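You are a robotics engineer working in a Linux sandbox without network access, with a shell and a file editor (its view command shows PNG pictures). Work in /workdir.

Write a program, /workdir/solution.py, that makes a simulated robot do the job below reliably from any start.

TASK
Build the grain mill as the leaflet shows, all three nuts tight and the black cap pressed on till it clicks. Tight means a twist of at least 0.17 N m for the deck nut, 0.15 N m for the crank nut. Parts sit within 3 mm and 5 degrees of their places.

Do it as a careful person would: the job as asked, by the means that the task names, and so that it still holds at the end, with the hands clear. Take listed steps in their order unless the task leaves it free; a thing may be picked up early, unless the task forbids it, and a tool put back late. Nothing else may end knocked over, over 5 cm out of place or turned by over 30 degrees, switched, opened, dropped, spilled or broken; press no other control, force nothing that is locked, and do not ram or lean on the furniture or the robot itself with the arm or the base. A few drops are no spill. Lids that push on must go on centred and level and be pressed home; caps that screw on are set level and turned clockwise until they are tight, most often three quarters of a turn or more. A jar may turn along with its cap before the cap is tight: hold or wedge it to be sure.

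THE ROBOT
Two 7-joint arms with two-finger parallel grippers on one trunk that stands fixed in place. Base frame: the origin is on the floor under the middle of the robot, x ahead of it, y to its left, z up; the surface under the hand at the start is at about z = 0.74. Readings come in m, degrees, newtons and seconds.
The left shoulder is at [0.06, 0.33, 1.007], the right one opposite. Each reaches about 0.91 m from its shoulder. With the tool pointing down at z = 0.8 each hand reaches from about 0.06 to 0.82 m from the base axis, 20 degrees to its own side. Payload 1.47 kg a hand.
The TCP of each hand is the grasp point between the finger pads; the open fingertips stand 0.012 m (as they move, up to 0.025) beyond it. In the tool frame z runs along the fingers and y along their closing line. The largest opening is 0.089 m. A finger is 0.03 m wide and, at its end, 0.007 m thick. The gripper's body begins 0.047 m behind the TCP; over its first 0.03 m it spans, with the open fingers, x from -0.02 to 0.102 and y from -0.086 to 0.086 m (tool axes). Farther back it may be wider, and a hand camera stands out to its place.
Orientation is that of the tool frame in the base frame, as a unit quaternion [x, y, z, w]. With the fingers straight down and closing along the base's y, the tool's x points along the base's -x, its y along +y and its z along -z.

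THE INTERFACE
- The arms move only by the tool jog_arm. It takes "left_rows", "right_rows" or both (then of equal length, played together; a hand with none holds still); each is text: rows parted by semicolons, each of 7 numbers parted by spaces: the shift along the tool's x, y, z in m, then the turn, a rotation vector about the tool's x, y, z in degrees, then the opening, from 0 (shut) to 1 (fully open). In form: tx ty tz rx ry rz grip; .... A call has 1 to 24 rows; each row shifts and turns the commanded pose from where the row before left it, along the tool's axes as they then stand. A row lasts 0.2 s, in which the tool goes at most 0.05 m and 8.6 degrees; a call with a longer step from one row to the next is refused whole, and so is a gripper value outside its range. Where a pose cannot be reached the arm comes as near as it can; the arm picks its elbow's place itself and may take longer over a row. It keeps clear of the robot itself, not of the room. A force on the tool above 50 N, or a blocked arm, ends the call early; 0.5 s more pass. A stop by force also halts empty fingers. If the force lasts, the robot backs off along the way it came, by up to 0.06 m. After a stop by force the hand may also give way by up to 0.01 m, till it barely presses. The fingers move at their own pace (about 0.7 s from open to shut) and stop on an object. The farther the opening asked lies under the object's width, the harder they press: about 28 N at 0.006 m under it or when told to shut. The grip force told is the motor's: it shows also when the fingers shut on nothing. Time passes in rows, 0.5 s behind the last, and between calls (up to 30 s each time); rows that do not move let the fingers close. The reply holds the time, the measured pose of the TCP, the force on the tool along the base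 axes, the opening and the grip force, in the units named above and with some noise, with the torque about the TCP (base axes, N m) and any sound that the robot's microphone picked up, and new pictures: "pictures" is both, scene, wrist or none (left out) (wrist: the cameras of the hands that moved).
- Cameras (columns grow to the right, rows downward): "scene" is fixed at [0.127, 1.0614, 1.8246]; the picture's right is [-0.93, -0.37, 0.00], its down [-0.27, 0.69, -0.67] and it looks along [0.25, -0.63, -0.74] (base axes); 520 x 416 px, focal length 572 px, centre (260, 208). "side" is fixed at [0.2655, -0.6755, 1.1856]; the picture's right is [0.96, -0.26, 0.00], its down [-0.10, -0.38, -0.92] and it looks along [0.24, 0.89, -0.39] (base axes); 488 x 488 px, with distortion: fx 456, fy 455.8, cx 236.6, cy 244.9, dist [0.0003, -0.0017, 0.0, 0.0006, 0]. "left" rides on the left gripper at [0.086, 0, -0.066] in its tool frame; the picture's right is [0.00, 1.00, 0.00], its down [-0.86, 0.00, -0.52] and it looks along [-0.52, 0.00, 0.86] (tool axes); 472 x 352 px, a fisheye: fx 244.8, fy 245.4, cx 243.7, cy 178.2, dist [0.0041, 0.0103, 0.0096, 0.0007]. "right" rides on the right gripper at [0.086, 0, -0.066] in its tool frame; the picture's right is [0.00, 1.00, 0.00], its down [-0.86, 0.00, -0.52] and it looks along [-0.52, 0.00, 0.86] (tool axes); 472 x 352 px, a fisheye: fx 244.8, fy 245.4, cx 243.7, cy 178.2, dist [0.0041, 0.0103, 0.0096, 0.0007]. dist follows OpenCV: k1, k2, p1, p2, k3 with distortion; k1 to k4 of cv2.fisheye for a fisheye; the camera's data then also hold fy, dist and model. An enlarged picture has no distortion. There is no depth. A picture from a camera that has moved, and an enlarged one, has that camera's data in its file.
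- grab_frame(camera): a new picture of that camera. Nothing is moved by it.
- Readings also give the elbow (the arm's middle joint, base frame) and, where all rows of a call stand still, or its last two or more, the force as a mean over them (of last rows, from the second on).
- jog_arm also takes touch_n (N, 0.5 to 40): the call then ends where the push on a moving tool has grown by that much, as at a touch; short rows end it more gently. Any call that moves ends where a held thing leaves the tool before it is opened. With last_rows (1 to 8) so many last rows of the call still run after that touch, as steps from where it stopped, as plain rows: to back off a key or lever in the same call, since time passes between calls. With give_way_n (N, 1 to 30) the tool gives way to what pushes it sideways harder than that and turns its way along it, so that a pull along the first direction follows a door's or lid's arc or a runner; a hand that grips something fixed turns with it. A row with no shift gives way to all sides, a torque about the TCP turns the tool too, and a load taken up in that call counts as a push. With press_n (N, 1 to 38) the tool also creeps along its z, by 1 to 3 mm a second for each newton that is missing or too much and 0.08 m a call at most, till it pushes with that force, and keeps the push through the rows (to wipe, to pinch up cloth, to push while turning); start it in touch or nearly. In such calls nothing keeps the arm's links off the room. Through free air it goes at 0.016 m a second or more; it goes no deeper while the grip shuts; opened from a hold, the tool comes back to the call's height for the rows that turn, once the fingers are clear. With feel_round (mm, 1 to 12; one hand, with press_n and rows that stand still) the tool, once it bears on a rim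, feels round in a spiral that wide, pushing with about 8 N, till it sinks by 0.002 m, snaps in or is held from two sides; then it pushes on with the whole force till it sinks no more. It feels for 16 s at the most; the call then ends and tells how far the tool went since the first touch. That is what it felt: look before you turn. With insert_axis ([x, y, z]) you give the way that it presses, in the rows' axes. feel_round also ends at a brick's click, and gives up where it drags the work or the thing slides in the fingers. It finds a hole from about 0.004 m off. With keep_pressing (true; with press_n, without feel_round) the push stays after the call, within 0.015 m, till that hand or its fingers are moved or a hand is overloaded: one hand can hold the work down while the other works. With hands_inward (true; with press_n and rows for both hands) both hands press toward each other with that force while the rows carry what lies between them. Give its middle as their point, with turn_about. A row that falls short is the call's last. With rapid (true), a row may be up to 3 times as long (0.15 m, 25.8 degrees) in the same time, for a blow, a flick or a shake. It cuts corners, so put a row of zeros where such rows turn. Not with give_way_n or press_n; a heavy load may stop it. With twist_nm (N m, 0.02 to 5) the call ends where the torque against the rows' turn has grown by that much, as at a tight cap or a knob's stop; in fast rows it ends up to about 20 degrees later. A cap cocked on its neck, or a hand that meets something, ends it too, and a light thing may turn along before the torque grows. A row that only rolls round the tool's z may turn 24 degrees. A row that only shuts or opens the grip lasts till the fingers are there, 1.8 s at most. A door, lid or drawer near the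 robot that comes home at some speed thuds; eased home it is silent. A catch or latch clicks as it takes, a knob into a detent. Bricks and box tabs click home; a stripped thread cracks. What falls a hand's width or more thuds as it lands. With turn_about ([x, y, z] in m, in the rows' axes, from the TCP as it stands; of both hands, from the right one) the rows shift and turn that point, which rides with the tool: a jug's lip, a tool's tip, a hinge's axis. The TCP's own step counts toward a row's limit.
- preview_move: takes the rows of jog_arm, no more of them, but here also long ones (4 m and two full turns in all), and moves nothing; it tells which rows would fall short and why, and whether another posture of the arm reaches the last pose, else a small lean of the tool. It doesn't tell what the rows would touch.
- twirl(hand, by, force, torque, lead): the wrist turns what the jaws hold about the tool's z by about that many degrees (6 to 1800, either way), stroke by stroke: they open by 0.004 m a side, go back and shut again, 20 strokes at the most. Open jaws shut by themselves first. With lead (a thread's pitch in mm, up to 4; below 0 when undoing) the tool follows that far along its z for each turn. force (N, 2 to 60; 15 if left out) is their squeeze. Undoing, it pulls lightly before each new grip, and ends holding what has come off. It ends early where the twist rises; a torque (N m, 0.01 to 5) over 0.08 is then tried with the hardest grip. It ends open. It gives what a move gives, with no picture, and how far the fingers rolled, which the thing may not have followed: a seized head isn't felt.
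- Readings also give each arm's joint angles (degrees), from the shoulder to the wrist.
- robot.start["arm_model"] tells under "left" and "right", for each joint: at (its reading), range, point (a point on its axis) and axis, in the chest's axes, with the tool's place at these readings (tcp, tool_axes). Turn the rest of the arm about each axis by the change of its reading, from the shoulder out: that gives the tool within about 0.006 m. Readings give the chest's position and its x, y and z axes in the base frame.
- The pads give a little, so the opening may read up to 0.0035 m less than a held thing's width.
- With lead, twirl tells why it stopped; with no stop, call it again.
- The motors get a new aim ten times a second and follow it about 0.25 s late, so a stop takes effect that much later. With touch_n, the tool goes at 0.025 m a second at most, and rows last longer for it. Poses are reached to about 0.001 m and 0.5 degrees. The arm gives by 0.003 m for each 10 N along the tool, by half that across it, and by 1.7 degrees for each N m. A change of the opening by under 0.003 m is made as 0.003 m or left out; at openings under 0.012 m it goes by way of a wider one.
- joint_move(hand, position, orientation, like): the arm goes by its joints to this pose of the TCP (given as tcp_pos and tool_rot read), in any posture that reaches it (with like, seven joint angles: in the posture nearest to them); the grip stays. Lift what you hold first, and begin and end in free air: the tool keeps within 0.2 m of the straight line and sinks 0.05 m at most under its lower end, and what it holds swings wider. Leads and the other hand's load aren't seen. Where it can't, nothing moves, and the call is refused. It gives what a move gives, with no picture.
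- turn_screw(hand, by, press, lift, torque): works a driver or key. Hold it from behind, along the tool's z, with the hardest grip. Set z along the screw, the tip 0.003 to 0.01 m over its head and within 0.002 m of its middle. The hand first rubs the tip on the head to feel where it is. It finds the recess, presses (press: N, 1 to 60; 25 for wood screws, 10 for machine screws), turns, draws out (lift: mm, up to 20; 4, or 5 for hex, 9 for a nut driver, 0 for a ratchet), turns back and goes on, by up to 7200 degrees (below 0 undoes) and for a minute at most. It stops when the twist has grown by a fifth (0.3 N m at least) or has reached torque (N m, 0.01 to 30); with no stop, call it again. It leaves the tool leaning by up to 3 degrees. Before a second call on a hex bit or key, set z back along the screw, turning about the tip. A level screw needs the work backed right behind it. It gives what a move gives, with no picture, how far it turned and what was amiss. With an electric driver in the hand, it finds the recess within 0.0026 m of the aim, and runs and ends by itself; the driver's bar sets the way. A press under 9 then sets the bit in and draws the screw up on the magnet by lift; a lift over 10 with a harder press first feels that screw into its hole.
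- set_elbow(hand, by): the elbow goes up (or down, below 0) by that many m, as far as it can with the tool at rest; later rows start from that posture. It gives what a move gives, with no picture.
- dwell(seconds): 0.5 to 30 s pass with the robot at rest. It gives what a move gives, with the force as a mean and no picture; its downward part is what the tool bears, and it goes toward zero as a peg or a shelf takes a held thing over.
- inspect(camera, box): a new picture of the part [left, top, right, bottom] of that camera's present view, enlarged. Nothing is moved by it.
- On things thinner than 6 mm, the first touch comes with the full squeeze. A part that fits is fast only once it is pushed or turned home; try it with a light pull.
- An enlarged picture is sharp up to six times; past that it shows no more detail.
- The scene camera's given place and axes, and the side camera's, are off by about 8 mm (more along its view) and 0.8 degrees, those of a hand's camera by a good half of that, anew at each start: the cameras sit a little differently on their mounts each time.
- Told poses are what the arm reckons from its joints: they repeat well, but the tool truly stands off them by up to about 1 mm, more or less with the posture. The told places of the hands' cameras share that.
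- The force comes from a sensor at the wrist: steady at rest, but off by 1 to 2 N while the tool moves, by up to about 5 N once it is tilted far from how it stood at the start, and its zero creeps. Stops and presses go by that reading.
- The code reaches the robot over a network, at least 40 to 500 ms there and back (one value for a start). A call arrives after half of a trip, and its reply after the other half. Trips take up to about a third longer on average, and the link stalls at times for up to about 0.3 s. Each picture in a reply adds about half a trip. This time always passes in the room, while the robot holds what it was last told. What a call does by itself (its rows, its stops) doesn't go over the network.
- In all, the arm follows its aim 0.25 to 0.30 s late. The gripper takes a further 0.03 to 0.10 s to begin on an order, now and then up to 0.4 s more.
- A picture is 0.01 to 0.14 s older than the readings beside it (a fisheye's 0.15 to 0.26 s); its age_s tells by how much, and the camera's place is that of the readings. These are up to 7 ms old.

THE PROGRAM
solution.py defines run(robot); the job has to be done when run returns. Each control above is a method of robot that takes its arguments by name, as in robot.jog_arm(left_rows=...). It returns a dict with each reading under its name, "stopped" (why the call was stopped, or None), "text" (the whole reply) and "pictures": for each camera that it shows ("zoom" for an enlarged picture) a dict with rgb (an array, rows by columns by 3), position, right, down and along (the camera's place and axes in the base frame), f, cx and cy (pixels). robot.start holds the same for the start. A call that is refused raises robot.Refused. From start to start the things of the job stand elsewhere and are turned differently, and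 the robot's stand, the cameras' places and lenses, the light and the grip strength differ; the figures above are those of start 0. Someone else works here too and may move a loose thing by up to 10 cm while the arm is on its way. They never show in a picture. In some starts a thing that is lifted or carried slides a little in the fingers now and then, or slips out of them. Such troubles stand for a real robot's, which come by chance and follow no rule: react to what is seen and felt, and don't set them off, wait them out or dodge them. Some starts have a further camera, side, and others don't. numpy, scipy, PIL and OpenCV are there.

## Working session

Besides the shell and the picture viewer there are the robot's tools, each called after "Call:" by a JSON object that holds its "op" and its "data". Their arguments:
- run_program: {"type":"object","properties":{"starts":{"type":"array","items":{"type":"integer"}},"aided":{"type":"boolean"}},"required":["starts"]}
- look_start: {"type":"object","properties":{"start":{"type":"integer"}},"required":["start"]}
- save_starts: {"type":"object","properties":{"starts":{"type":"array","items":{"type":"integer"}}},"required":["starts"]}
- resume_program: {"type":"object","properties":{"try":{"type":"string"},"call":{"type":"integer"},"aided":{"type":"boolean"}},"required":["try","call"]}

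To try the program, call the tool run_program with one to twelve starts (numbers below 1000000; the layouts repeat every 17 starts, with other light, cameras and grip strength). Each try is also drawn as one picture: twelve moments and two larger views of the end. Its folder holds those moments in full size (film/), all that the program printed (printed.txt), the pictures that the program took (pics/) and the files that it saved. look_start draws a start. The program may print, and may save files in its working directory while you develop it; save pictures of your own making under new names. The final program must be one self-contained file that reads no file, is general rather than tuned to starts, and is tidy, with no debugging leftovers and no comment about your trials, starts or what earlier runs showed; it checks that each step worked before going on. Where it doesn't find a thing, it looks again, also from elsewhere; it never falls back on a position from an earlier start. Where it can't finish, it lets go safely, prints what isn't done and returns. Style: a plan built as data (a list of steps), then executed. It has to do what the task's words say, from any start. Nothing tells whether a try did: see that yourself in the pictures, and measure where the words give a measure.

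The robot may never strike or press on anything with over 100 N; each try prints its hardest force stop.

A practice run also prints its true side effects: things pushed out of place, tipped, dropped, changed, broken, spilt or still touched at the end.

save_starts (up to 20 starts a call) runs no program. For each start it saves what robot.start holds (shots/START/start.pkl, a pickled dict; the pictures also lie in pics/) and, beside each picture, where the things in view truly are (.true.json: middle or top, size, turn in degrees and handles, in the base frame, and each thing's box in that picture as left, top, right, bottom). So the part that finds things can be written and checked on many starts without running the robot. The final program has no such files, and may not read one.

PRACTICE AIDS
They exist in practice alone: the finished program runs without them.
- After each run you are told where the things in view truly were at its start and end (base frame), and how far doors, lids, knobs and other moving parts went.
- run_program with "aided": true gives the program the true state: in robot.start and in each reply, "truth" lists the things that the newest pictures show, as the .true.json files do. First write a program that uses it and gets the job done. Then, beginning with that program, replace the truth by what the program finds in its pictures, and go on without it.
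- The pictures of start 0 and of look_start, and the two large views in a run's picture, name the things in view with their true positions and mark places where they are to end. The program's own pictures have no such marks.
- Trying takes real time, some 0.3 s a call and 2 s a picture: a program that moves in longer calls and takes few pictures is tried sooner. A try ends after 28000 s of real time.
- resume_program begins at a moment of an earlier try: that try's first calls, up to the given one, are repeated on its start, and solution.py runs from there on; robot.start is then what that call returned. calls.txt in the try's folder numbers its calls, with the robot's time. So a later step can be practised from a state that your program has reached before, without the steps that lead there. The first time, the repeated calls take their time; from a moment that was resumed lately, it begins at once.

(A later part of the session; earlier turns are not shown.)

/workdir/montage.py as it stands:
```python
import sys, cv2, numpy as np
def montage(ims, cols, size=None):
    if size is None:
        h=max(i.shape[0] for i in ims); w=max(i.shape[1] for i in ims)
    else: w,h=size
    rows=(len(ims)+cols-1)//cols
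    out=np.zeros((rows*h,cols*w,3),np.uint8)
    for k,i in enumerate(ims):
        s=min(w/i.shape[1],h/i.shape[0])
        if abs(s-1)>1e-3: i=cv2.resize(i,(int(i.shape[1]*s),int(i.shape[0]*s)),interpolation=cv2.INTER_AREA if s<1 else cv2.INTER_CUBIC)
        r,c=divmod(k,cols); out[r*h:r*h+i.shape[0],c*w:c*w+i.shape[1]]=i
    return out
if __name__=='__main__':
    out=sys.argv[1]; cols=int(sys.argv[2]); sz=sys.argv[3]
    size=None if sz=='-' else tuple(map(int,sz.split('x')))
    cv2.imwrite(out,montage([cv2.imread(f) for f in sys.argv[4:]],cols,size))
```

```bash
cd /workdir && sed -n 290,560p src/h_work.py
```

```text
                    thing.pose = thing.pose @ inverse(let_go) @ upright
                    return
            if fallen and goals and self.carry(thing, [place @ lying for place in places
                                                       if later.choose(Thing(thing.kind, place @ lying), goals, slide)]):
                return
        raise failure

    def tip_back(self, hopper):
        """Pushes on the top of the fallen hopper's rim with the shut fingers, till it drops back onto its foot."""
        lying, push = hopper.pose @ inverse(resting(hopper.shape, HOPPER_TIPPED)), Grip(0, 66, at=(32, 0), broad=True)
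        starts = [lying @ push.tool(bearing, lean) for lean in (0, 15, 30) for bearing in CROSSWISE + ENDWISE]
        way = -67 * lying[:3, 0]
        for start, arm in itertools.product(starts, sorted(self.arms, key=lambda arm: norm(arm.shoulder - hopper.middle))):
            tools = [raised(start, 30), start, moved(start, way / 2), moved(start, way)]
            if arm.strain(tools).max() < 2 and all(clearance(body, self.obstacles(but=hopper)) > 5
                                                   for tool in tools for body in hand_bodies(tool, 0)):
                self.head_for(arm, tools[0], 0)
                arm.move(*tools[1:], step=6, touch_n=6)
                arm.move(raised(arm.aim, 40))
                self.loose.remove(hopper)
                self.missing.append(Thing(hopper.kind, hopper.pose @ shift(z=-20)))
                return
        raise Trouble('no hand can tip the hopper back')

    def supply(self, step):
        """A part that a hand can take to the step's place. One is sought, stood up and moved till that is so."""
        for _ in range(5):
            if not self.stock(step.kind):
                self.search(step.kind)
            things = self.stock(step.kind)
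            if step.kind == 'hopper' and things[0].fallen:
                self.tip_back(things[0])
                continue
            for thing in things:
                if (step.kind == 'spindle' or not thing.fallen) and self.choose(thing, self.seats(step), step.slide):
                    return thing
            self.relay(step, things[0])
        raise Trouble(f'the {step.kind} cannot be brought within reach')

    def bring_forward(self):
        """Moves the parts that the growing mill would shut in."""
        for step in STEPS:
            later = self.ahead(step)
            for thing in later.stock(step.kind)[:1]:
                if not later.choose(thing, [thing.pose], np.inf) and self.choose(thing, [thing.pose], np.inf):
                    self.relay(step, thing)

    def set_down(self, arm, seat):
        """Puts the held thing on the table, or back into its rack or stand."""
        thing = arm.held

        def above():
            return raised(seat, self.clear_height(thing.shape, seat, self.bodies()) + 15) @ inverse(arm.in_hand)

        self.travel(arm, arm.within_reach(above()))
        self.measure_hold(arm, SWINGS)
        arm.settle(above())
        if thing.kind in HOLDERS and tilt(seat) < 45:
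            self.work_in(arm, seat, 0)
        else:
            arm.move(raised(seat, -6) @ inverse(arm.in_hand), step=3, touch_n=6)
        thing.pose = seat
        self.release(arm)
        self.loose.append(thing)
        self.back_off(arm)

    def grasp(self, thing, choice, rise):
        arm, grip = choice.arm, choice.grip
        self.take_turn(arm)
        self.travel(arm, raised(thing.pose @ choice.hold, rise), min(grip.width + grip.spare, FULL_OPENING))
        self.locate(arm, thing, 4)
        take = thing.pose @ choice.hold
        arm.settle(raised(take, rise))
        blocked = arm.move(raised(arm.aim, -rise), step=10, touch_n=5)
        if not blocked:
            arm.jaws(max(grip.width - 10, 0))
        if blocked or abs(arm.width + 1.5 - grip.width) > 4:
            thing.bad_holds += (choice.hold,)
            raise Trouble(f'the fingers {"met something on their way to" if blocked else "missed"} the {thing.kind}')
        self.loose.remove(thing)
        thing.origin = thing.pose
        arm.held, arm.in_hand, arm.held_width = thing, inverse(arm.pose) @ thing.pose, arm.width
        lift = max(self.clear_height(thing.shape, thing.pose, self.bodies()) + 15, 30)
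        arm.move(raised(arm.aim, 30), step=8)
        if lift > 30:
            self.travel(arm, arm.within_reach(raised(take, lift)))
        self.confirm_hold(arm)

    # Placing

    def stages(self, step, choice):
        """The seats that the part is to be in line with on its way down, each with the height where that ends."""
        seat, end = self.seats(step)[choice.seat], choice.slide + step.short
        if not step.through:
            return [(seat, end)]
        name, height = step.through
        return [(seat, height), (frame((*self.mill[name].pose[:2, 3], seat[2, 3]), (0, 0, heading(seat))), end)]

    def line_up(self, step, choice):
        """Brings the held part straight above its place, and down to just over its guide."""
        arm = choice.arm

        def above(gap, extra):
            seat = self.seats(step)[choice.seat]
            height = self.clear_height(arm.held.shape, seat, [part.body for part in self.mill.values()], gap)
            return seat @ shift(z=height + extra) @ inverse(arm.in_hand)

        self.view_mill(arm, above(5, 15), step.guide, *step.through[:1])
        self.travel(arm, arm.within_reach(above(5, 10)))
        self.confirm_hold(arm)
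        if not arm.move(above(5, 0), above(1.3, 3), step=8, touch_n=5):
            arm.settle(above(1.3, 3))

    def offset_from(self, arm, seat):
        """Where the held part is, in the frame of its place."""
        return (inverse(seat) @ arm.pose @ arm.in_hand)[:3, 3]

    def lower(self, arm, seat, height, push, first=()):
        """Lowers the held part along the seat's axis to this height, or till it touches. Returns whether it did."""
        start = first[-1] if first else arm.aim
        way = height - (inverse(seat) @ (start if first else arm.pose) @ arm.in_hand)[2, 3]
        return arm.move(*first, moved(start, seat[:3, 2] * way), step=min(0.6 * push, 3), touch_n=push) is not None

    def hook_in(self, arm, seat, mouth, push):
        """Rolls the bridge so that an edge of each tab dips into its notch, brings that edge to the side and levels it."""
        def tool(along, aside, height, roll):
            return seat @ moved(turned(np.eye(4), TAB_EDGE, (-roll, 0, 0)), (along, aside, mouth + height)) @ inverse(arm.in_hand)

        for along in (0, 0.8, -0.8, 1.6, -1.6):
            arm.move(raised(arm.aim, 3), tool(along, -1.5, 9, 10), step=6)
            arm.move(tool(along, -1.5, -2.2, 10), step=1.8, touch_n=push)
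            along, _, height = self.offset_from(arm, seat)
            if height < mouth + 2.5:
                return arm.move(*(tool(along, *pose) for pose in ((1.5, -1.8, 10), (1.5, -1.8, 0), (1.5, -4, 0), (0.3, -7, 0))),
                                step=1.5, touch_n=25)
            self.measure_hold(arm, SWINGS)

    def work_in(self, arm, seat, height, push=Step.push, wiggle=Step.wiggle):
        """Lowers the held part to this height. At each stop the hand first gives way to the guide. Where the part
        stays on a rim, the hand looks whether it has slid, and tries again a little to each side in turn.
        Returns whether it went in."""
        rim, last, centre, tries, first, harder = np.inf, np.inf, seat, None, (), 1
        for _ in range(3 * len(SIDE_STEPS)):
            touched = self.lower(arm, seat, height or -6, harder * push, first)
            before, last, first = last, self.offset_from(arm, seat)[2], ()
            if last < height + SEATED:
                return True
            if touched and last < before - 1:
                continue
            if abs(last - rim) > 2.5:
                tries = None
            if tries is None or len(tries) % 6 == 0:
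                self.measure_hold(arm, SWINGS)
                x, y, rim = self.offset_from(arm, seat)
                if rim < height + SEATED:
                    return True
                if tries is None:
                    centre, tries = seat @ shift(x / 2, y / 2), list(SIDE_STEPS)
            if not tries:
                break
            x, y, turn, harder = tries.pop(0)
            aside = centre @ frame((x, y, rim + 2.5), (0, 0, turn * wiggle)) @ inverse(arm.in_hand)
            first = moved(arm.aim, 2.5 * seat[:3, 2]), aside, aside
        return False

    def insert(self, step, choice):
        arm = choice.arm
        self.line_up(step, choice)
        for count, (seat, height) in enumerate(self.stages(step, choice)):
            if count:
                arm.settle(seat @ shift(z=self.offset_from(arm, seat)[2]) @ inverse(arm.in_hand))
            if step.hook:
                self.hook_in(arm, seat, step.hook, step.push)
            if not self.work_in(arm, seat, height, step.push, step.wiggle):
                raise Trouble(f'the {step.name} does not go in')
        if step.nudge:
            arm.move(moved(arm.aim, step.nudge * self.mill[step.guide].pose[:3, 0]), step=1, touch_n=4)

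    def release(self, arm):
        arm.held = arm.dropped = None
        arm.jaws(arm.held_width + 7)

    def back_off(self, arm):
        """Takes the hand, with what it holds, clear of all else: upward, or backward if it points sideways."""
        way = UP if arm.pose[2, 2] < -0.55 else -arm.pose[:3, 2]
        length = next((s for s in range(10, 200, 5) if self.gap(arm, moved(arm.aim, s * way), arm.opening, 12) > 8), 100)
        arm.move(arm.within_reach(moved(arm.aim, length * way)), step=15)

    def check(self, step, short):
        """Looks whether the part sits in its place, or so far above it. One that is gone or stuck is taken off the mill."""
        part, level = self.mill[step.name], self.seat(step, 0)[2, 3]
        arm = min(self.arms, key=lambda arm: norm(arm.pose[:3, 3] - part.middle))
        part.pose = raised(part.pose, level - part.pose[2, 3])
        self.take_turn(arm)
        try:
            self.view_mill(arm, raised(arm.pose, 20), step.name, heights=np.arange(0, step.slide + 12, 2.0))
        except NotSeen as not_seen:
            if not_seen.name == step.name:
                self.missing.append(self.mill.pop(step.name))
            raise
        if part.pose[2, 3] - self.seat(step, 0)[2, 3] > short + SEATED:
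            if not step.finish:
                self.loose.append(self.mill.pop(step.name))
            raise Trouble(f'the {step.name} is not all the way down')

    def place(self, step):
        """Fetches the step's part and puts it in its place."""
        step = replace(step, turns=self.turns(step))
        thing = self.supply(step)
        choice = self.fetch(thing, self.seats(step), step.slide)
        arm = choice.arm
        try:
            self.insert(step, choice)
        except Dropped:
            if norm(self.offset_from(arm, self.seat(step, 0))[:2]) > 4:
                raise
        self.release(arm)
        thing.pose, self.mill[step.name] = self.seats(step)[0], thing
        self.back_off(arm)

    def fit(self, step):
        """Does a step of the leaflet, or what is left of it."""
        if step.name not in self.mill:
            self.place(step)
        self.check(step, step.short)
        if step.finish:
            getattr(self, step.finish)(step)
            self.check(step, 0)
        if step.name == 'deck':
            self.landmark = step.name

    # After a trouble

    def write_off(self, arm):
        """Notes that the part has fallen. It is sought where it came from first, if the hand is still there."""
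        thing = arm.dropped
        thing.pose = arm.pose @ arm.in_hand
        if norm((thing.pose - thing.origin)[:2, 3]) < 10:
            thing.pose = thing.origin
            self.loose.append(thing)
        else:
            self.missing.append(thing)
        self.release(arm)

    def clear_hands(self):
        """Leaves both hands empty, open and clear of everything."""
        for arm in self.arms:
            arm.aim = arm.pose
            if arm.dropped:
                self.write_off(arm)
            elif arm.held:
                self.back_off(arm)
                self.set_down(arm, arm.held.origin)
            elif arm.opening < max(arm.width - 2, 15):
                arm.jaws(arm.width + 8)
            if self.gap(arm, arm.pose, arm.opening, 12) < 8:
                self.back_off(arm)
```

```bash
cd /workdir && cat src/i_finish.py; cat dev.py build.py; cat t_fall.py t_state.py
```

```text
# ----------------------------------------------------------------------------
# Tightening the nuts and pressing the cap home
# ----------------------------------------------------------------------------

CRANK_LENGTH = 72.3
FORK, FORK_RUN = 12.0, 100.0    # the opening round the crank's pin, and the straight way in to it
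RIM_GRIP = Grip(6.6, 39, ENDWISE, (0, 43.7), broad=True, spare=10, leans=(0, 10, 20, 30))


class Wrench:
    """A hand round an upright nut. It turns about the nut through the widest range of bearings that is free."""

    def __init__(self, arm, nut, lean, others):
        self.arm, self.lean, self.grip, self.centre = arm, lean, GRIPS[nut.kind][0], nut.pose[:3, 3]
        self.wide, self.fast = self.grip.width + 10, 8 if lean else 23

        def free(bearing):
            tool = self.tool(bearing)
            return np.isfinite(arm.strain(tool)) and all(clearance(body, others, 3) > 1 for body in hand_bodies(tool, self.wide))

        runs = itertools.groupby(arm.azimuth(nut.pose) + np.arange(-140, 141, 10), free)
        self.bearings = max((list(run) for is_free, run in runs if is_free), key=len, default=[0])
        self.last, self.first = self.bearings[0], self.bearings[-1]
        self.middle, self.span = (self.first + self.last) / 2, self.first - self.last

    def tool(self, bearing):
        return moved(self.grip.tool(bearing, self.lean), self.centre)

    @property
    def bearing(self):
        return self.middle + wrap(bearing_of(self.arm.aim) - self.middle)

    def turn(self, to, most, opening, **options):
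        """Sets the jaws, then turns to this bearing by so many degrees a row at the most."""
        bearings = np.linspace(self.bearing, to, 1 + math.ceil(abs(to - self.bearing) / most))
        poses = [self.arm.aim] + [self.tool(bearing) for bearing in bearings]
        return self.arm.follow(poses, [opening] * len(poses), **options)

    def stroke(self, length, most, twist):
        """Takes a new grip and turns clockwise. Returns whether the twist was reached."""
        self.turn(self.first, self.fast, self.wide)
        reason = self.turn(max(self.first - length, self.last), most, 0, twist_nm=twist)
        if abs(self.arm.width - self.grip.width) > 4:
            raise Trouble('the nut is not between the fingers')
        return reason is not None and 'torque' in reason

    def run_down(self, turns):
        """Spins the nut down its thread till it is snug."""
        for _ in range(math.ceil(360 * (turns + 4) / self.span)):
            if self.stroke(360, self.fast, 0.1) and self.stroke(83, 4, 0.08):
                return
        raise Trouble('the nut does not get snug')

    def undo(self, angle):
        self.turn(max(self.first - angle, self.last), self.fast, self.wide)
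        self.turn(self.first, 6, 0)

    def tighten(self, twist):
        """Turns till the wrist feels well over this twist, or at least a little over it where the fingers slip first."""
        for spare in (0.07, 0.07, 0.07, 0.07, 0.03, 0.02):
            if self.stroke(104, 5, twist + spare) and self.stroke(41, 2, twist + spare):
                return
        raise Trouble('the nut does not get tight')


class Builder(Fitter):

    @property
    def helper(self):
        """The arm that holds the crank while the other tightens its nut."""
        return self.other(self.nearer_arm(self.mill['base'].middle))

    def turns(self, step):
        """The crank goes on pointing to the helper's side."""
        if step.kind != 'crank':
            return step.turns
        return [min(step.turns, key=lambda turn: abs(wrap(heading(self.seat(step, turn)) - 110 * self.helper.outward)))]

    def set_wrench(self, step, arms):
        """Puts the hand that suits best round the step's nut."""
        nut, seat = self.mill[step.name], self.seat(step, 0)
        others = self.obstacles(but=nut)
        wrench = max((Wrench(arm, Thing(nut.kind, seat), lean, others) for arm in arms for lean in (0, 10, 20, 30)),
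                     key=lambda w: min(w.span, 130) / (1 + w.lean / 10) - norm(w.arm.pose[:3, 3] - w.centre) / 50)
        if wrench.span < 40:
            raise Trouble(f'no hand can turn the {step.name}')
        arm = wrench.arm
        self.get_ready(arm, wrench.tool(wrench.middle))
        self.view_mill(arm, raised(wrench.tool(wrench.middle), 40), step.name, *{'crank'} & set(self.mill))
        wrench.centre = np.array([*nut.pose[:2, 3], self.seat(step, 0)[2, 3]])
        self.travel(arm, raised(wrench.tool(wrench.middle), 25), wrench.wide + 10)
        arm.settle(raised(wrench.tool(wrench.middle), 25))
        if arm.move(raised(arm.aim, -25), step=6, touch_n=5):
            raise Trouble(f'the fingers met something on their way to the {step.name}')
        return wrench

    def fork_crank(self, wrench):
        """Puts the helper's fingers loosely round the crank's pin, so that the spindle cannot turn along."""
        helper, crank = self.helper, self.mill['crank']
        hub = frame(crank.pose[:3, 3], (0, 0, heading(crank.pose)))
        others = self.obstacles() + [body for b in wrench.bearings[::2] for body in hand_bodies(wrench.tool(b), wrench.wide)]
        options = []
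        for skew, lean in itertools.product(range(-45, 46, 15), (60, 75, 90)):
            tool = hub @ tool_pose((CRANK_LENGTH, 0, 33), 180 + skew, lean) @ shift(z=12 - finger_reach(FORK))
            aslant = wrap(bearing_of(tool) + 70 * helper.outward)
            strain = max(helper.strain(tool), helper.strain(tool @ shift(z=-FORK_RUN)))
            options.append((strain + (abs(aslant) / 2 + abs(skew) + 90 - lean) / 60, tool))
        for cost, tool in sorted(options, key=lambda option: option[0]):
            if np.isfinite(cost) and all(clearance(body, others) > 3 for back in np.linspace(0, FORK_RUN, 5)
                                         for body in hand_bodies(tool @ shift(z=-back), 36)):
                self.travel(helper, tool @ shift(z=-FORK_RUN), 36)
                if helper.move(tool, step=15, touch_n=6):
                    raise Trouble('the helping hand met something on its way to the crank')
                return helper.jaws(FORK)
        raise Trouble('no hand can hold the crank')

    def tighten_deck_nut(self, step):
        wrench = self.set_wrench(step, self.arms)
        wrench.run_down(step.short)
        wrench.tighten(step.twist)
        self.let_off(wrench)

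    def tighten_crank_nut(self, step):
        """The nut drags the spindle askew in the crank's square hole. Undoing it a little brings the spindle back,
        and a light load on the crank's end then keeps it there."""
        helper = self.helper
        wrench = self.set_wrench(step, [self.other(helper)])
        self.fork_crank(wrench)
        forked = helper.aim
        wrench.run_down(step.short)
        wrench.undo(120)
        helper.move(raised(forked, -16), step=1.5, touch_n=1.5)
        helper.aim = helper.pose
        helper.follow([helper.aim] * 6, press_n=3, insert_axis=(-helper.pose[2, :3]).tolist(), keep_pressing=True)
        wrench.tighten(step.twist)
        self.mill['crank'].pose = levelled(self.mill['crank'].pose)
        self.let_off(wrench)
        helper.aim = helper.pose
        helper.move(forked)
        helper.jaws(36)
        helper.move(forked @ shift(z=-FORK_RUN), step=15)
        self.park(helper)

    def let_off(self, wrench):
        wrench.arm.jaws(wrench.wide)
        self.back_off(wrench.arm)

    def press_cap(self, step):
        """Presses on the cap with the shut fingertips, harder each time, till it clicks."""
        cap = self.mill[step.name]
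        top = apply(cap.pose, (0, 0, cap.shape.high[2]))

        def tool(arm, lean):
            return tool_pose(top, arm.azimuth(cap.pose), lean) @ shift(x=12 * (lean > 0), z=-finger_reach(0))

        arm, lean = min(itertools.product(self.arms, (0, 10, 20, 30)), key=lambda way: way[1] / 10
                        + way[0].strain(raised(tool(*way), 10)) + norm(way[0].pose[:3, 3] - top) / 1000)
        self.get_ready(arm, tool(arm, lean))
        self.view_mill(arm, raised(tool(arm, lean), 35), step.name)
        top = apply(cap.pose, (0, 0, cap.shape.high[2]))
        self.travel(arm, raised(tool(arm, lean), 20))
        arm.jaws(0)
        arm.settle(raised(tool(arm, lean), 6))
        for force in (12, 18, 25, 32):
            arm.move(raised(arm.aim, -30), step=1.5, touch_n=force)
            arm.move(raised(tool(arm, lean), 6), step=4)
            if any(hand.clicked for hand in self.arms):
                return arm.move(raised(arm.aim, 30))
        raise Trouble('the cap does not click')

    def point_crank(self, step):
        """Turns the spindle by its nut till the crank points as on the leaflet."""
        crank = self.mill['crank']
        wrench = self.set_wrench(step, self.arms)
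        for _ in range(8):
            off = wrap(heading(crank.pose) - heading(self.mill['base'].pose))
            if abs(off) < 2:
                break
            turn = np.clip(off, -wrench.span, wrench.span)
            wrench.turn(wrench.middle + turn / 2, wrench.fast, wrench.wide)
            wrench.turn(wrench.middle - turn / 2, 5, 0)
            wrench.arm.jaws(wrench.wide)
            hub = frame(crank.pose[:3, 3])
            for name in ('crank', 'crank grip', 'cap'):
                self.mill[name].pose = hub @ spin(z=-turn) @ inverse(hub) @ self.mill[name].pose
            wrench.turn(wrench.middle, wrench.fast, wrench.wide)
            self.measure_part(wrench.arm, 'crank')
        self.let_off(wrench)

    def point_hopper(self, step):
        """Turns the hopper by its rim till its bar lies as on the leaflet, since the spindle drags it along."""
        hopper = self.mill[step.name]
        holds = [spin(z=turn) @ RIM_GRIP.tool(bearing, lean)
                 for turn, bearing, lean in itertools.product(ALL_ROUND, RIM_GRIP.bearings, RIM_GRIP.leans)]
        ways = sorted(((arm.strain(raised(hopper.pose @ hold, 25)) + (180 - tilt(hold)) / 30, arm, hold)
                       for arm in self.arms for hold in holds), key=lambda way: way[0])
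        arm, hold = next(((arm, hold) for cost, arm, hold in ways if cost < np.inf and self.can_take(hopper, RIM_GRIP, hold)),
                         (None, None))
        if not arm:
            raise Trouble('no hand can turn the hopper')
        self.get_ready(arm, hopper.pose @ hold)
        for _ in range(4):
            self.view_mill(arm, raised(hopper.pose @ hold, 60), step.name)
            view = arm.picture(apply(hopper.pose, hopper.shape.sparse))
            hopper.pose = max((fit_edges(hopper.shape, hopper.pose @ spin(z=turn), view, belief(SOME_PLAY), self.bodies(but=hopper), (1, 1))
                               for turn in range(-18, 19)), key=lambda fit: fit.support).pose
            off = wrap(heading(hopper.pose) - heading(self.mill['base'].pose), 180)
            if abs(off) < 2.5:
                return
            self.travel(arm, raised(hopper.pose @ hold, 15), RIM_GRIP.width + RIM_GRIP.spare)
            arm.settle(raised(hopper.pose @ hold, 15))
            if arm.move(raised(arm.aim, -15), step=4, touch_n=4):
                raise Trouble("the fingers met something on their way to the hopper's rim")
            arm.jaws(0)
            arm.move(*(turned(arm.aim, hopper.pose[:3, 3], -share * off * UP) for share in (0.25, 0.5, 0.75, 1)))
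            hopper.pose = hopper.pose @ spin(z=-off)
            arm.jaws(RIM_GRIP.width + RIM_GRIP.spare)
            self.back_off(arm)
        raise Trouble('the hopper does not stay as it is turned')


# development aids (not in the final program)
import builtins, pickle, time, os, base64, zlib, traceback
LOG = open('log.txt', 'w')
def fmt(x):
    if isinstance(x, np.ndarray) and x.shape == (4, 4): return '<%.1f %.1f %.1f|%s>' % (*x[:3, 3], ' '.join('%.1f' % v for v in (heading(x), tilt(x))))
    if isinstance(x, np.ndarray): return '[' + ' '.join('%.1f' % v for v in x.ravel()) + ']'
    return '%.2f' % x if isinstance(x, float) else str(x)
def log(*a): builtins.print(*map(fmt, a), file=LOG, flush=True)
class Counted:
    def __init__(self, robot, n=0): self._r, self.n, self.start, self.Refused = robot, n, robot.start, robot.Refused
    def __getattr__(self, name):
        def call(**k):
            r = getattr(self._r, name)(**k); self.n += 1; self.last = r
            odd = [l[:200] for l in r['text'].split('\n') if l.strip() and not l.startswith(('left_', 'right_', 'clock', 'chest', 'truth', 'left joints', 'right joints')) and 'joints allow a turn' not in l and 'as much as was asked' not in l and name != 'inspect']
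            if odd: log('   #%d' % self.n, name, *odd)
            return r
        return call
def wrapm(cls, name, before=None, after=None):
    f = getattr(cls, name, None)
    if f is None: return
    def g(self, *a, **k):
        c = before(self, *a, **k) if before else None
        r = f(self, *a, **k)
        if after: after(self, r, c, *a, **k)
        return r
    setattr(cls, name, g)
LASTFIT, LOOKED, PICS = [None], [], [0]
_find_near = find_near
def find_near(shape, poses, view, prior, bodies, *a):
    f = _find_near(shape, poses, view, prior, bodies, *a); LASTFIT[0] = (shape, f, view, bodies, poses[0]); return f
def overlay(tag):
    shape, f, view, bodies, _ = LASTFIT[0]
    im = np.clip(255 * (view.rgb[:, :, ::-1] / 255.) ** 0.7, 0, 255).astype(np.uint8).copy()
    pts, _, _ = visible_edges(shape, f.pose, view, bodies, 500)
    for p in view.project(apply(f.pose, pts)): cv2.circle(im, tuple(np.round(p * 4).astype(int)), 3, (0, 255, 255), -1, cv2.LINE_AA, 2)
    im = im[::-1, ::-1].copy(); cv2.putText(im, tag, (3, 14), 0, .5, (0, 0, 255), 1)
    cv2.imwrite('o%s.jpg' % tag.replace(' ', '_'), im)
KIND = {id(s): k for k, s in SHAPES.items()}
def _look(self, r, c, arm, thing, *a, **k):
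    _, f, view, bodies, pose = LASTFIT[0]; overlay('%04d %s' % (arm.robot.n, thing.kind))
    LOOKED.append(dict(n=arm.robot.n, kind=thing.kind, held=thing is arm.held, pose=pose, fit=f.pose, bodies=[(KIND[id(s)], p) for s, p in bodies]))
    pickle.dump(LOOKED, open('looks.pkl', 'wb'))
    log('  #%d look' % arm.robot.n, arm.side[0], thing.kind + ('*' if thing is arm.held else ''), 'sup %.2f len %d' % (f.support, f.length), 'd', change_between(pose, f.pose))
wrapm(Fitter, 'look', after=_look)
VIEWS = {}
def _picture(self, view, c, *a, **k):
    VIEWS[self.robot.n] = dict(tool=view.tool, mount=self.mount, opening=view.opening, f=view.focal, cx=view.centre[0] + .5, cy=view.centre[1] + .5, k=len(VIEWS))
    pickle.dump(VIEWS, open('views.pkl', 'wb'))
wrapm(Arm, 'picture', after=_picture)
def _overview(self, view, c, arm, *a, **k):
    if self.loose: cv2.imwrite('o%04d_overview.jpg' % arm.robot.n, view.rgb[::-1, ::-1, ::-1])
wrapm(Bench, 'overview', after=_overview)
wrapm(Fitter, 'write_off', lambda s, arm: log('DROP', arm.dropped.kind, '#%d' % arm.robot.n, 'at', arm.pose @ arm.in_hand, 'origin', arm.dropped.origin, 'w', arm.width))
wrapm(Fitter, 'set_down', lambda s, arm, seat: log('SETDOWN', arm.held.kind, seat))
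wrapm(Fitter, 'check', after=lambda s, r, c, step, short: log('  CHECKED', step.name, (inverse(s.seat(step, 0)) @ s.mill[step.name].pose)))
wrapm(Fitter, 'hook_in', after=lambda s, r, c, arm, seat, *a: log('  #%d HOOKED' % arm.robot.n, s.offset_from(arm, seat), 'F', arm.force, r))
_print = builtins.print
def print(*a): _print(*a); log('TROUBLE', *a)
wrapm(Fitter, 'choose', lambda *a: time.process_time(), lambda s, r, c, thing, seats, *a: None)
wrapm(Fitter, 'grasp', lambda s, thing, r, rise: log('  choose', r.arm.side, 'w', r.grip.width, 'lean %.0f' % (180 - tilt(r.hold)), 'bearing %.0f' % bearing_of(thing.pose @ r.hold), 'slide', r.slide, 'at', thing.pose))
wrapm(Bench, 'search', lambda s, kind: log('SEARCH', kind))
wrapm(Fitter, 'relay', lambda s, step, thing: log('RELAY', thing.kind))
wrapm(Fitter, 'lower', after=lambda s, r, c, arm, seat, h, *a, **k: log('  #%d lower' % arm.robot.n, 'to', float(h), 'at', s.offset_from(arm, seat), 'F', arm.force, bool(r)))
wrapm(Arm, 'jaws', after=lambda s, r, c, o: log('  #%d jaws %.1f -> %.1f' % (s.robot.n, o, s.width), 'F', s.force, 'joints', np.array(s.joints).round().astype(int).tolist(), s.posture(s.pose)[1].round().astype(int).tolist()))
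wrapm(Arm, 'rest', lambda s: s.pose, lambda s, r, c: norm(c[:3, 3] - s.pose[:3, 3]) > 0.3 and log('  #%d crept' % s.robot.n, s.pose[:3, 3] - c[:3, 3]))
wrapm(Arm, 'settle', lambda s, t: (s.robot.n, s.pose), lambda s, r, c, t: log('  #%d settle' % s.robot.n, 'n', s.robot.n - c[0], 'was', change_between(t, c[1]), 'is', change_between(t, s.pose)))
wrapm(Arm, 'follow', after=lambda s, r, c, poses, *a, **k: 'twist_nm' in k and log('  #%d stroke' % s.robot.n, len(poses), 'b %.0f' % bearing_of(s.pose), 'F', s.force, 'T', s.torque * 100, 'w', s.width, 'j7', s.joints[6]))
def dump(bench, k):
    d = dict(n=bench.arms[0].robot.n, k=k, loose=[(t.kind, t.pose) for t in bench.loose], mill={n: (t.kind, t.pose) for n, t in bench.mill.items()},
             walls=[(s.low, s.high, p) for s, p in bench.walls],
             arms=[{a: ({**b, 'rgb': None} if a == 'lens' else b) for a, b in vars(arm).items() if a not in ('robot', 'reply')} for arm in bench.arms])
    pickle.dump(d, open('state_%d.pkl' % k, 'wb'))
def restore(robot, blob):
    d = pickle.loads(zlib.decompress(base64.b64decode(blob))); robot.n = d['n']
    b = Builder.__new__(Builder); b.arms = []
    for v in d['arms']:
        a = Arm.__new__(Arm); vars(a).update(v); a.robot = robot; a.at_rest = False; a.clicked = False; a.held_width = a.dropped = None; b.arms.append(a)
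    b.loose = [Thing(*t) for t in d['loose']]; b.mill = {n: Thing(*t) for n, t in d['mill'].items()}; b.missing = []; b.landmark = 'deck' if 'deck' in b.mill else 'base'
    b.walls = [(Shape([Box(*zip(lo, hi))], pitch=12), p) for lo, hi, p in d['walls']]
    return b, d['k']
def run(robot):
    robot = Counted(robot)
    if STATE: bench, first = restore(robot, STATE); first += 2
    else: bench, first = Builder(robot), 0
    try:
        for k, task in list(enumerate(PLAN))[first:LAST + 2]:
            if k > 1: dump(bench, k - 2)
            log('STEP', k - 2, task.name.replace('fit the ', '')[:15], '#%d' % robot.n, 'cpu %.0f' % time.process_time())
            if 'before' in globals(): before(bench, task)
            assert carry_out(bench, task), 'gave up'
            if k == 0: log('survey', len(bench.loose))
        dump(bench, LAST); log('END', '#%d' % robot.n)
        if 'extra' in globals(): extra(bench, robot)
    except Exception as e:
        log(traceback.format_exc()[-900:]); print('FAILED', repr(e)[:150])
    if LAST > 19: log('DONE', carry_out(bench, WITHDRAW), '#%d' % robot.n)
"""build.py LAST [RUN K] [extra.py]: development build"""
import sys, glob, base64, zlib, pickle
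a = sys.argv[1:]; extra = [x for x in a if x.endswith('.py')]; a = [x for x in a if x not in extra]
src = ''.join(open(f).read() for f in sorted(glob.glob('src/[a-y]_*.py')) if 'v0' not in f)
state = None
if len(a) > 1:
    raw = open(f'runs/{a[1]}/state_{a[2]}.pkl', 'rb').read(); state = base64.b64encode(zlib.compress(raw)).decode(); print('resume at call', pickle.loads(raw)['n'])
if 'class Builder' not in src: src += '\nBuilder = Fitter\n'
open('solution.py', 'w').write(src + open('dev.py').read() + f'STATE = {state!r}\nLAST = {a[0]}\n' + ''.join(open(x).read() for x in extra))
from t_state import *
for kind,ways in RIGHTINGS.items():
    S=SHAPES[kind]
    for r in ways:
        L=raised(r.lying(S),TABLE); G=raised(r.let_go(S),TABLE); T=r.tool(0,0); op=min(r.width+r.spare,89)
        tb=lambda P,o:min(clearance(b,[TABLE_BODY],30) for b in hand_bodies(P,o))
        me=lambda o:min(clearance(b,[(S,np.eye(4))],30) for b in hand_bodies(T,o))
        c=r.carrying(S)
        print('%-14s'%kind,r.tipped,'take lean %.0f'%(180-tilt(L@T)),'table %.1f %.1f'%(tb(L@T,op),tb(L@T,r.width)),'self %.1f %.1f %.1f'%(me(op),me(r.width),me(r.width-2)),'| put lean %.0f tipped %.0f table %.1f %.1f'%(180-tilt(G@T),tilt(G),tb(G@T,r.width),tb(G@T,min(89,r.width+6))),'| carry',*['%.1f/%.1f'%(min(clearance(b,[(S,np.eye(4))],30) for b in hand_bodies(c.tool(bb,l),op)),min(clearance(b,[(S,np.eye(4))],30) for b in hand_bodies(c.tool(bb,l),r.width-2))) for bb in (0,180) for l in (0,30)])
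for run,n,kind in (('048_start1',79,'plain panel'),('048_start11',537,'hopper')):
    V=pickle.load(open(f'runs/{run}/views.pkl','rb')); b=bench_at(run,0 if kind!='hopper' else 12); b.loose=[t for t in b.loose if t.kind!=kind]
    for k in [k for k in sorted(V) if k>=n-3 and glob.glob(f'runs/{run}/o{k:04d}_overview*')][:3]:
        v=pic(run,k)
        for tag,m in (('all',paint_masks(v)),('without',masks_without(v,b.bodies()))):
            t=time.time(); s=sorted([s for f in [(0,0)]+FALLS[kind] for s in sightings(kind,v,m,*f)],key=lambda s:-s.score)
            print(run,k,tag,'%.1fs'%(time.time()-t),*['%.2f %s tilt %.0f;'%(x.score,apply(x.pose,SHAPES[kind].middle).round(),tilt(x.pose)) for x in s[:5:2]])
from t_deck import *
class FR: pass
def bench_at(run,k):
    d=pickle.load(open(f'runs/{run}/state_{k}.pkl','rb')); b=Builder.__new__(Builder); b.arms=[]
    for v in d['arms']:
        a=Arm.__new__(Arm); vars(a).update(v); b.arms.append(a)
    b.loose=[Thing(*t) for t in d['loose']]; b.mill={n:Thing(*t) for n,t in d['mill'].items()}; b.missing=[]; b.landmark='deck' if 'deck' in b.mill else 'base'
    b.walls=[(Shape([Box(*zip(lo,hi))],pitch=12),p) for lo,hi,p in d['walls']]
    return b
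```

```bash
cd /workdir && cat t_deck.py | head -30; cat stats.py | head -60; cat lg.sh; cat pick.py; sed -i 's/L=raised(r.lying(S),TABLE); G=raised(r.let_go(S),TABLE)/L=moved(r.lying(S),(500,0,TABLE)); G=moved(r.let_go(S),(500,0,TABLE))/' t_fall.py && python t_fall.py
```

```text
from data import *
import os
def pic(run,n):
    V=pickle.load(open(f'runs/{run}/views.pkl','rb')); v=V[n]
    fs=sorted(glob.glob(f'runs/{run}/pics/*zoom*.png'))
    rgb=cv2.imread(fs[v['k']])[:,:,::-1].copy()
    return View(dict(f=v['f'],cx=v['cx'],cy=v['cy'],rgb=rgb),v['tool'],v['mount'],v['opening'])
if __name__=='__main__':
    L=[(r,l) for r in ('041_start4','041_start9','041_start10','041_start14') for l in pickle.load(open(f'runs/{r}/looks.pkl','rb')) if l['kind']=='deck' and not l['held'] and l['pose'][2,3]>800][::3]
    V=[pic(r,l['n']) for r,l in L]
    for h,t in ((59.9,11.9),(60.2,11.9),(60.2,12.2),(59.9,12.3),(60.5,12),(59.6,12)):
        S=Shape([Box(h,h,(0,t))], bore(0,t,24.4)+bore(0,t,3.55,x=48,y=48)+bore(0,t,3.55,x=-48,y=-48)); o=[]
        for (r,l),v in zip(L,V):
            f=fit_edges(S,l['fit'],v,belief((5,5,5,.1,.1,.4)),[(SHAPES[k],p) for k,p in l['bodies']],(2,1.5,1,1))
            o.append((f.pose[2,3]+t-740,f.support,norm(f.pose[:3,3]-v.pose[:3,3])))
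        print(h,t,np.mean(o,0),np.std(o,0),len(o))
"""stats.py RUN: lower calls per step, troubles"""
import sys,glob,re,collections
T=collections.defaultdict(dict); S=[]
for f in sorted(glob.glob(f'runs/{sys.argv[1]}_start*/log.txt'),key=lambda f:int(re.search(r'start(\d+)',f)[1])):
    s=re.search(r'start(\d+)',f)[1]; S.append(s); step=None
    for l in open(f):
        if l.startswith('STEP'): step=re.match(r'STEP -?\d+ (.*) #',l)[1]; T[step][s]=[0,'']
        elif step and ' lower to' in l: T[step][s][0]+=1
        elif step and l.startswith('TROUBLE'): T[step][s][1]+='!'
print('%-15s'%'',*['%5s'%s for s in S])
for k,v in T.items(): print('%-15s'%k,*['%5s'%(str(v[s][0])+v[s][1][:3] if s in v else '') for s in S])
#!/bin/bash
# lg.sh RUN [from-step-regex]: condensed log
sed -n "/${2:-STEP}/,\$p" runs/$1/log.txt | grep -v -e crept | sed 's/; the commanded pose is now the measured one//; s/-0\.0/0/g; s/0\.0\b/0/g; s/ joints .*//' | cut -c1-150 | awk '/ stroke /{n++; if(n%8!=1 && prev!~/stopped/) {prev=$0; next}} {print; prev=$0}'
"""pick.py cols size run:call ... -> v/m.png"""
import sys, glob, cv2
from montage import montage
ims=[]
for a in sys.argv[3:]:
    r,n=a.split(':'); im=cv2.imread(glob.glob(f'runs/{r}/o{int(n):04d}*')[0]); cv2.putText(im,r[9:],(3,34),0,.6,(0,0,255),1); ims.append(im)
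cv2.imwrite('v/m.png', montage(ims,int(sys.argv[1]),(int(sys.argv[2]),)*2))
plain panel    90 take lean 25 table 2.7 1.0 self 1.7 0.2 -0.8 | put lean 65 tipped 0 table 24.9 25.5 | carry 1.7/-0.8 1.7/-0.8 1.7/-0.8 1.7/-0.8
notched panel  90 take lean 25 table 2.7 1.0 self 1.7 0.2 -0.8 | put lean 65 tipped 0 table 24.9 25.5 | carry 1.7/-0.8 1.7/-0.8 1.7/-0.8 1.7/-0.8
bridge         90 take lean 0 table 6.5 6.0 self 2.5 0.0 -1.0 | put lean 60 tipped 30 table 15.1 15.2 | carry -4.1/-4.0 -4.6/-5.0 -4.1/-4.0 -5.4/-5.1
spindle        92.7 take lean 25 table 1.0 1.2 self 6.1 0.1 -0.9 | put lean 60 tipped 8 table 30.0 30.0 | carry 6.1/-0.9 6.1/-0.9 6.1/-0.9 6.1/-0.9
gap ring       90 take lean 0 table 6.0 5.5 self 6.0 0.0 -1.0 | put lean 60 tipped 30 table 1.4 1.5 | carry 6.0/-1.0 6.0/-1.0 6.0/-1.0 6.0/-1.0
cone burr      107 take lean 10 table 6.3 5.3 self 3.3 -0.9 -0.9 | put lean 60 tipped 37 table 7.5 7.7 | carry 3.5/-3.4 2.7/-3.0 3.5/-3.4 3.2/-3.3
ring burr      73 take lean 13 table 21.4 18.7 self 6.0 0.0 -1.0 | put lean 60 tipped 0 table 9.1 9.7 | carry 6.0/-1.0 6.0/-1.0 6.0/-1.0 6.0/-1.0
deck nut       90 take lean 0 table 6.8 6.2 self 5.8 -0.1 -1.1 | put lean 60 tipped 30 table 3.8 3.9 | carry 5.9/-1.1 5.8/-1.1 5.9/-1.1 5.8/-1.1
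sleeve         90 take lean 30 table 1.8 1.5 self 6.1 0.1 -0.9 | put lean 60 tipped 0 table 11.2 11.3 | carry 6.1/-0.9 6.1/-0.9 6.1/-0.9 6.1/-0.9
crank          96 take lean 30 table 4.9 5.2 self 1.5 -0.6 -1.0 | put lean 60 tipped 6 table 8.6 8.5 | carry 3.6/-0.9 3.1/-0.9 3.6/-0.9 -0.2/-2.1
crank          96 take lean 30 table 4.9 5.2 self 1.5 -0.6 -1.0 | put lean 60 tipped 6 table 8.6 8.5 | carry 3.6/-0.9 3.1/-0.9 3.6/-0.9 -0.2/-2.1
crank nut      90 take lean 0 table 8.4 7.7 self 5.8 -0.2 -1.2 | put lean 60 tipped 30 table 4.1 4.3 | carry 5.8/-1.2 5.8/-1.2 5.8/-1.2 5.8/-1.2
crank grip     90 take lean 28 table 2.1 1.5 self 4.2 0.0 -1.0 | put lean 60 tipped 2 table 2.4 2.6 | carry 5.2/-1.0 4.1/-1.0 5.2/-1.0 4.0/-1.0
cap            90 take lean 0 table 3.2 3.0 self 3.0 0.0 -0.9 | put lean 60 tipped 30 table 1.9 1.9 | carry 3.9/-0.9 3.0/-0.9 3.9/-0.9 4.1/-0.9
cap            180 take lean 20 table 2.3 2.1 self 3.0 0.0 -1.0 | put lean 60 tipped 100 table -9.9 -9.9 | carry 4.9/-0.9 3.1/-1.0 4.9/-0.9 3.1/-1.0
048_start1 79 all 1.9s 0.75 [606. 122. 741.] tilt 92; 0.74 [606. 122. 741.] tilt 88; 0.39 [412. 238. 723.] tilt 82;
048_start1 79 without 0.6s 0.75 [606. 122. 741.] tilt 92; 0.74 [606. 122. 741.] tilt 88; 0.27 [588.  96. 777.] tilt 0;
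048_start1 83 all 2.0s 0.78 [605. 121. 740.] tilt 88; 0.77 [605. 121. 740.] tilt 92; 0.38 [710. 372. 777.] tilt 0;
048_start1 83 without 0.7s 0.78 [605. 121. 740.] tilt 88; 0.77 [605. 121. 740.] tilt 92; 0.27 [597. 108. 777.] tilt 0;
048_start1 93 all 1.6s 0.53 [710. 370. 777.] tilt 0; 0.32 [639. 358. 778.] tilt 0; 0.30 [664. 361. 752.] tilt 79;
048_start1 93 without 0.1s 0.31 [546. 390. 777.] tilt 0;
048_start11 539 all 1.2s 0.45 [ 491. -247.  762.] tilt 0; 0.44 [ 490. -247.  763.] tilt 0; 0.36 [ 486. -254.  770.] tilt 53;
048_start11 539 without 1.2s 0.52 [ 491. -247.  762.] tilt 0; 0.52 [ 491. -247.  763.] tilt 0; 0.42 [ 486. -254.  770.] tilt 53;
048_start11 548 all 1.3s 0.51 [ 489. -254.  764.] tilt 0; 0.50 [ 489. -254.  764.] tilt 0; 0.28 [ 493. -234.  769.] tilt 53;
048_start11 548 without 1.2s 0.61 [ 489. -254.  764.] tilt 0; 0.60 [ 489. -254.  764.] tilt 0; 0.30 [ 504. -240.  769.] tilt 53;
048_start11 556 all 1.2s 0.51 [ 488. -254.  764.] tilt 0; 0.51 [ 488. -254.  764.] tilt 0; 0.27 [ 468. -259.  769.] tilt 53;
048_start11 556 without 1.2s 0.61 [ 488. -254.  764.] tilt 0; 0.61 [ 488. -254.  764.] tilt 0; 0.29 [ 503. -244.  769.] tilt 53;
```

```bash
cd /workdir && python pick.py 3 472 048_start11:539 048_start11:548 048_start11:556 048_start1:79 048_start1:83 048_start1:93 && ./lg.sh 048_start11 "STEP 12" | head -50; cat runs/048_start11/printed.txt | tail -30 | cut -c1-250
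```

```text
STEP 12 hopper #514 cpu 72
  #520 look l hopper sup 0.70 len 1425 d [0.4 0.2 -1.4 0.1 -0.1 0]
  choose left w 27 lean 0 bearing -40 slide 0 at <528.4 -119.3 740.2|160 0.1>
  #523 look l hopper sup 0.69 len 1224 d [-0.3 -0.3 0 0 0 -0.1]
  #524 settle n 1 was [0.5 0.3 -0.4 0 0 0] is [-0.2 -0.3 0.8 0 0 0]
  #526 jaws 17.0 -> 26.7 F [0.5 0.7 -0.2]
  #529 look l hopper* sup 0.70 len 1218 d [0.1 -0.1 0.2 0 -0.1 0]
   #530 jog_arm heard: thud stopped in row 8 (left hand): the held thing left the tool
TROUBLE fit the hopper: the hopper slipped out of the fingers
DROP hopper #530 at <529.0 -117.1 953.4|160.1 0.2> origin <528.1 -119.6 740.2|159.9 0.1> w 16.50
  #531 jaws 33.7 -> 33.5 F [0.3 0.6 -0.2]
  #534 look l hopper sup 0.04 len 1427 d [2.2 -4.2 -0.2 0 0 -0.5]
TROUBLE fit the hopper: the hopper is no longer where it was
SEARCH hopper
  #543 look r hopper sup 0.21 len 1348 d [-0.5 -7.9 -2.0 0 0 -1.4]
TROUBLE fit the hopper: the hopper is no longer where it was
SEARCH hopper
  #552 look r hopper sup 0.22 len 1356 d [-3.2 -2.1 -3.6 0.1 0.1 -0.8]
TROUBLE fit the hopper: the hopper is no longer where it was
SEARCH hopper
  #564 look r hopper sup 0.20 len 1372 d [-2.4 5.3 -0.5 0 0 -0.1]
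TROUBLE fit the hopper: the hopper is no longer where it was
SEARCH hopper
TROUBLE fit the hopper: the hopper is nowhere to be seen
SEARCH hopper
  #624 look l hopper sup 0.17 len 1417 d [5.6 -4.4 -1.7 0.1 0 0.4]
TROUBLE fit the hopper: the hopper is no longer where it was
Traceback (most recent call last):
  File "solution.py", line 2216, in run
    assert carry_out(bench, task), 'gave up'
           ~~~~~~~~~^^^^^^^^^^^^^
AssertionError: gave up

TROUBLE FAILED AssertionError('gave up')
DONE True #626
fit the hopper: the hopper slipped out of the fingers
fit the hopper: the hopper is no longer where it was
fit the hopper: the hopper is no longer where it was
fit the hopper: the hopper is no longer where it was
fit the hopper: the hopper is no longer where it was
fit the hopper: the hopper is nowhere to be seen
fit the hopper: the hopper is no longer where it was
FAILED AssertionError('gave up')
```

View /workdir/v/m.png

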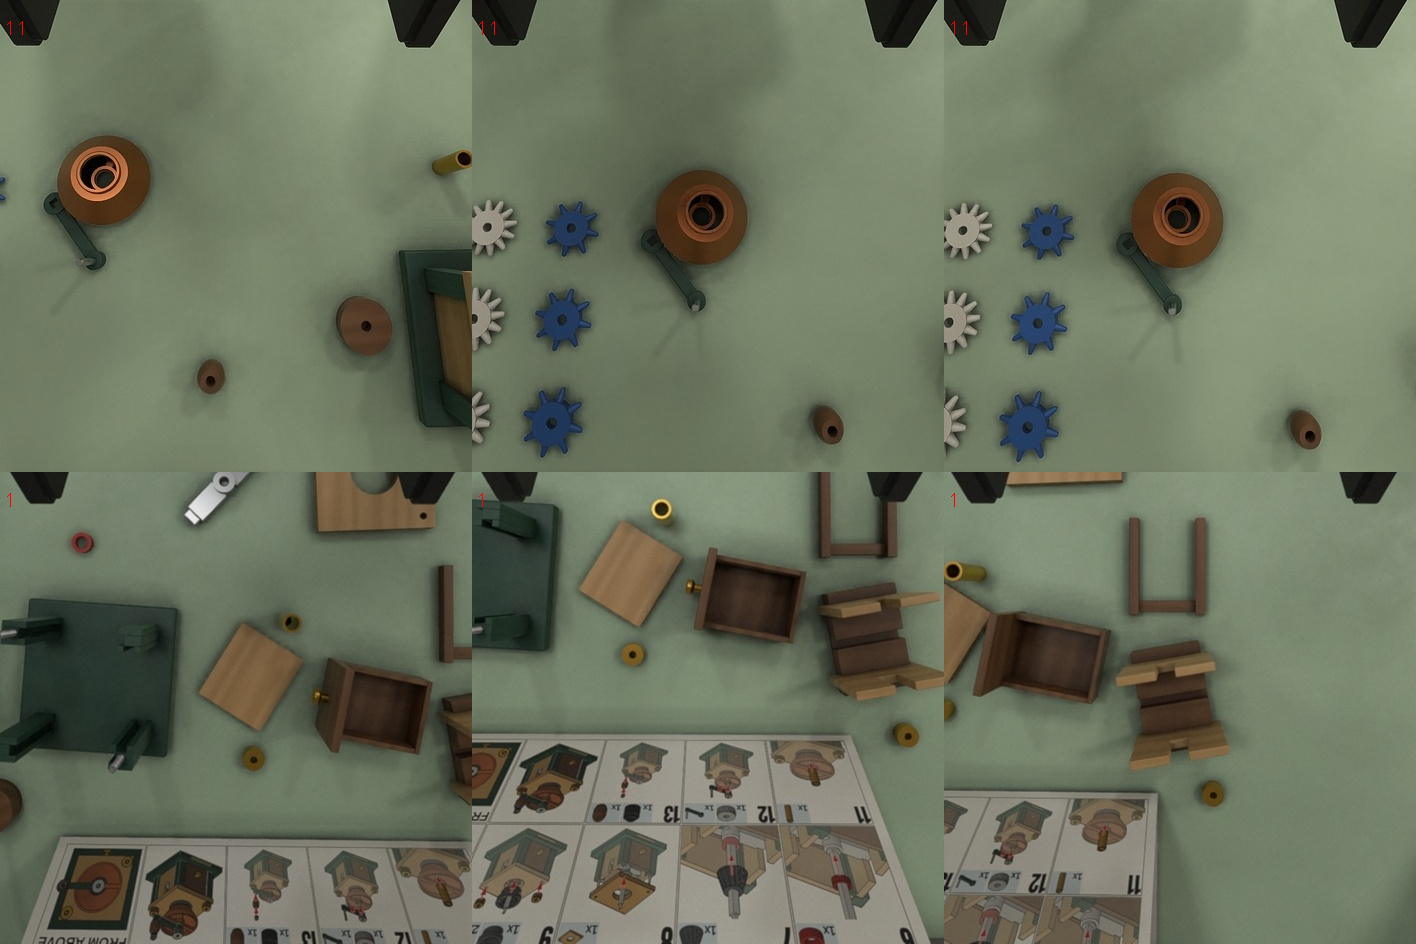

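```bash
cd /workdir && grep -H "^DROP" runs/*/log.txt | sed 's#runs/##; s#/log.txt##' | cut -c1-150; for r in 041 043 044 045 046 047 048; do echo $r $(ls -d runs/${r}_* | sed 's/.*start//' | tr '\n' ' '); done
```

```text
041_start10:DROP crank nut #714 at <610.1 -246.2 770.8|-0.2 0.2> origin <609.6 -245.8 740.4|-0.1 0.0> w 15.20
041_start11:DROP crank nut #812 at <743.3 -49.6 951.8|19.8 0.4> origin <832.6 -186.5 740.0|4.8 0.0> w 15.50
041_start7:DROP deck nut #483 at <711.4 175.9 769.1|0.0 0.0> origin <711.5 176.0 740.3|0.0 0.0> w 12.90
042_start16:DROP notched panel #107 at <653.5 303.0 777.4|84.9 0.1> origin <653.1 302.9 747.1|84.9 0.1> w 0.00
042_start16:DROP deck #321 at <434.0 350.2 781.8|87.9 0.4> origin <433.8 350.2 752.0|88.1 0.4> w 29.20
042_start5:DROP cone burr #286 at <396.8 -40.8 770.7|110.9 0.1> origin <396.5 -40.7 740.1|110.9 0.1> w 15.10
042_start5:DROP crank #609 at <616.4 -201.6 982.4|-152.5 0.3> origin <616.8 -285.5 740.1|-176.8 0.1> w 0.00
042_start7:DROP plain panel #305 at <640.6 145.4 888.8|154.1 1.2> origin <740.1 369.1 747.2|116.9 0.4> w 0.00
042_start8:DROP cone burr #327 at <395.9 -230.1 855.2|79.0 0.6> origin <395.6 -230.0 739.9|79.3 0.1> w 15.10
042_start8:DROP deck nut #436 at <597.1 118.7 903.3|-8.6 0.2> origin <701.0 204.5 739.9|-0.8 0.0> w 12.70
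048_start1:DROP plain panel #75 at <625.3 107.5 902.0|155.9 0.4> origin <673.1 363.7 746.3|99.8 0.1> w 0.00
048_start11:DROP hopper #530 at <529.0 -117.1 953.4|160.1 0.2> origin <528.1 -119.6 740.2|159.9 0.1> w 16.50
048_start21:DROP bridge #188 at <516.1 180.8 844.2|124.2 0.1> origin <515.5 180.8 739.7|124.4 0.1> w 11.70
048_start27:DROP deck #366 at <431.7 190.2 769.2|178.2 0.6> origin <432.4 190.7 739.5|178.0 0.1> w 29.30
048_start27:DROP deck nut #516 at <538.6 124.8 868.9|0.2 0.2> origin <538.0 126.3 739.8|0.4 0.0> w 12.70
041 1 10 11 12 13 14 2 4 5 7 8 9
043 13
044 13
045 13
046 13
047 13
048 1 11 14 19 20 21 22 23 25 26 27 7
```

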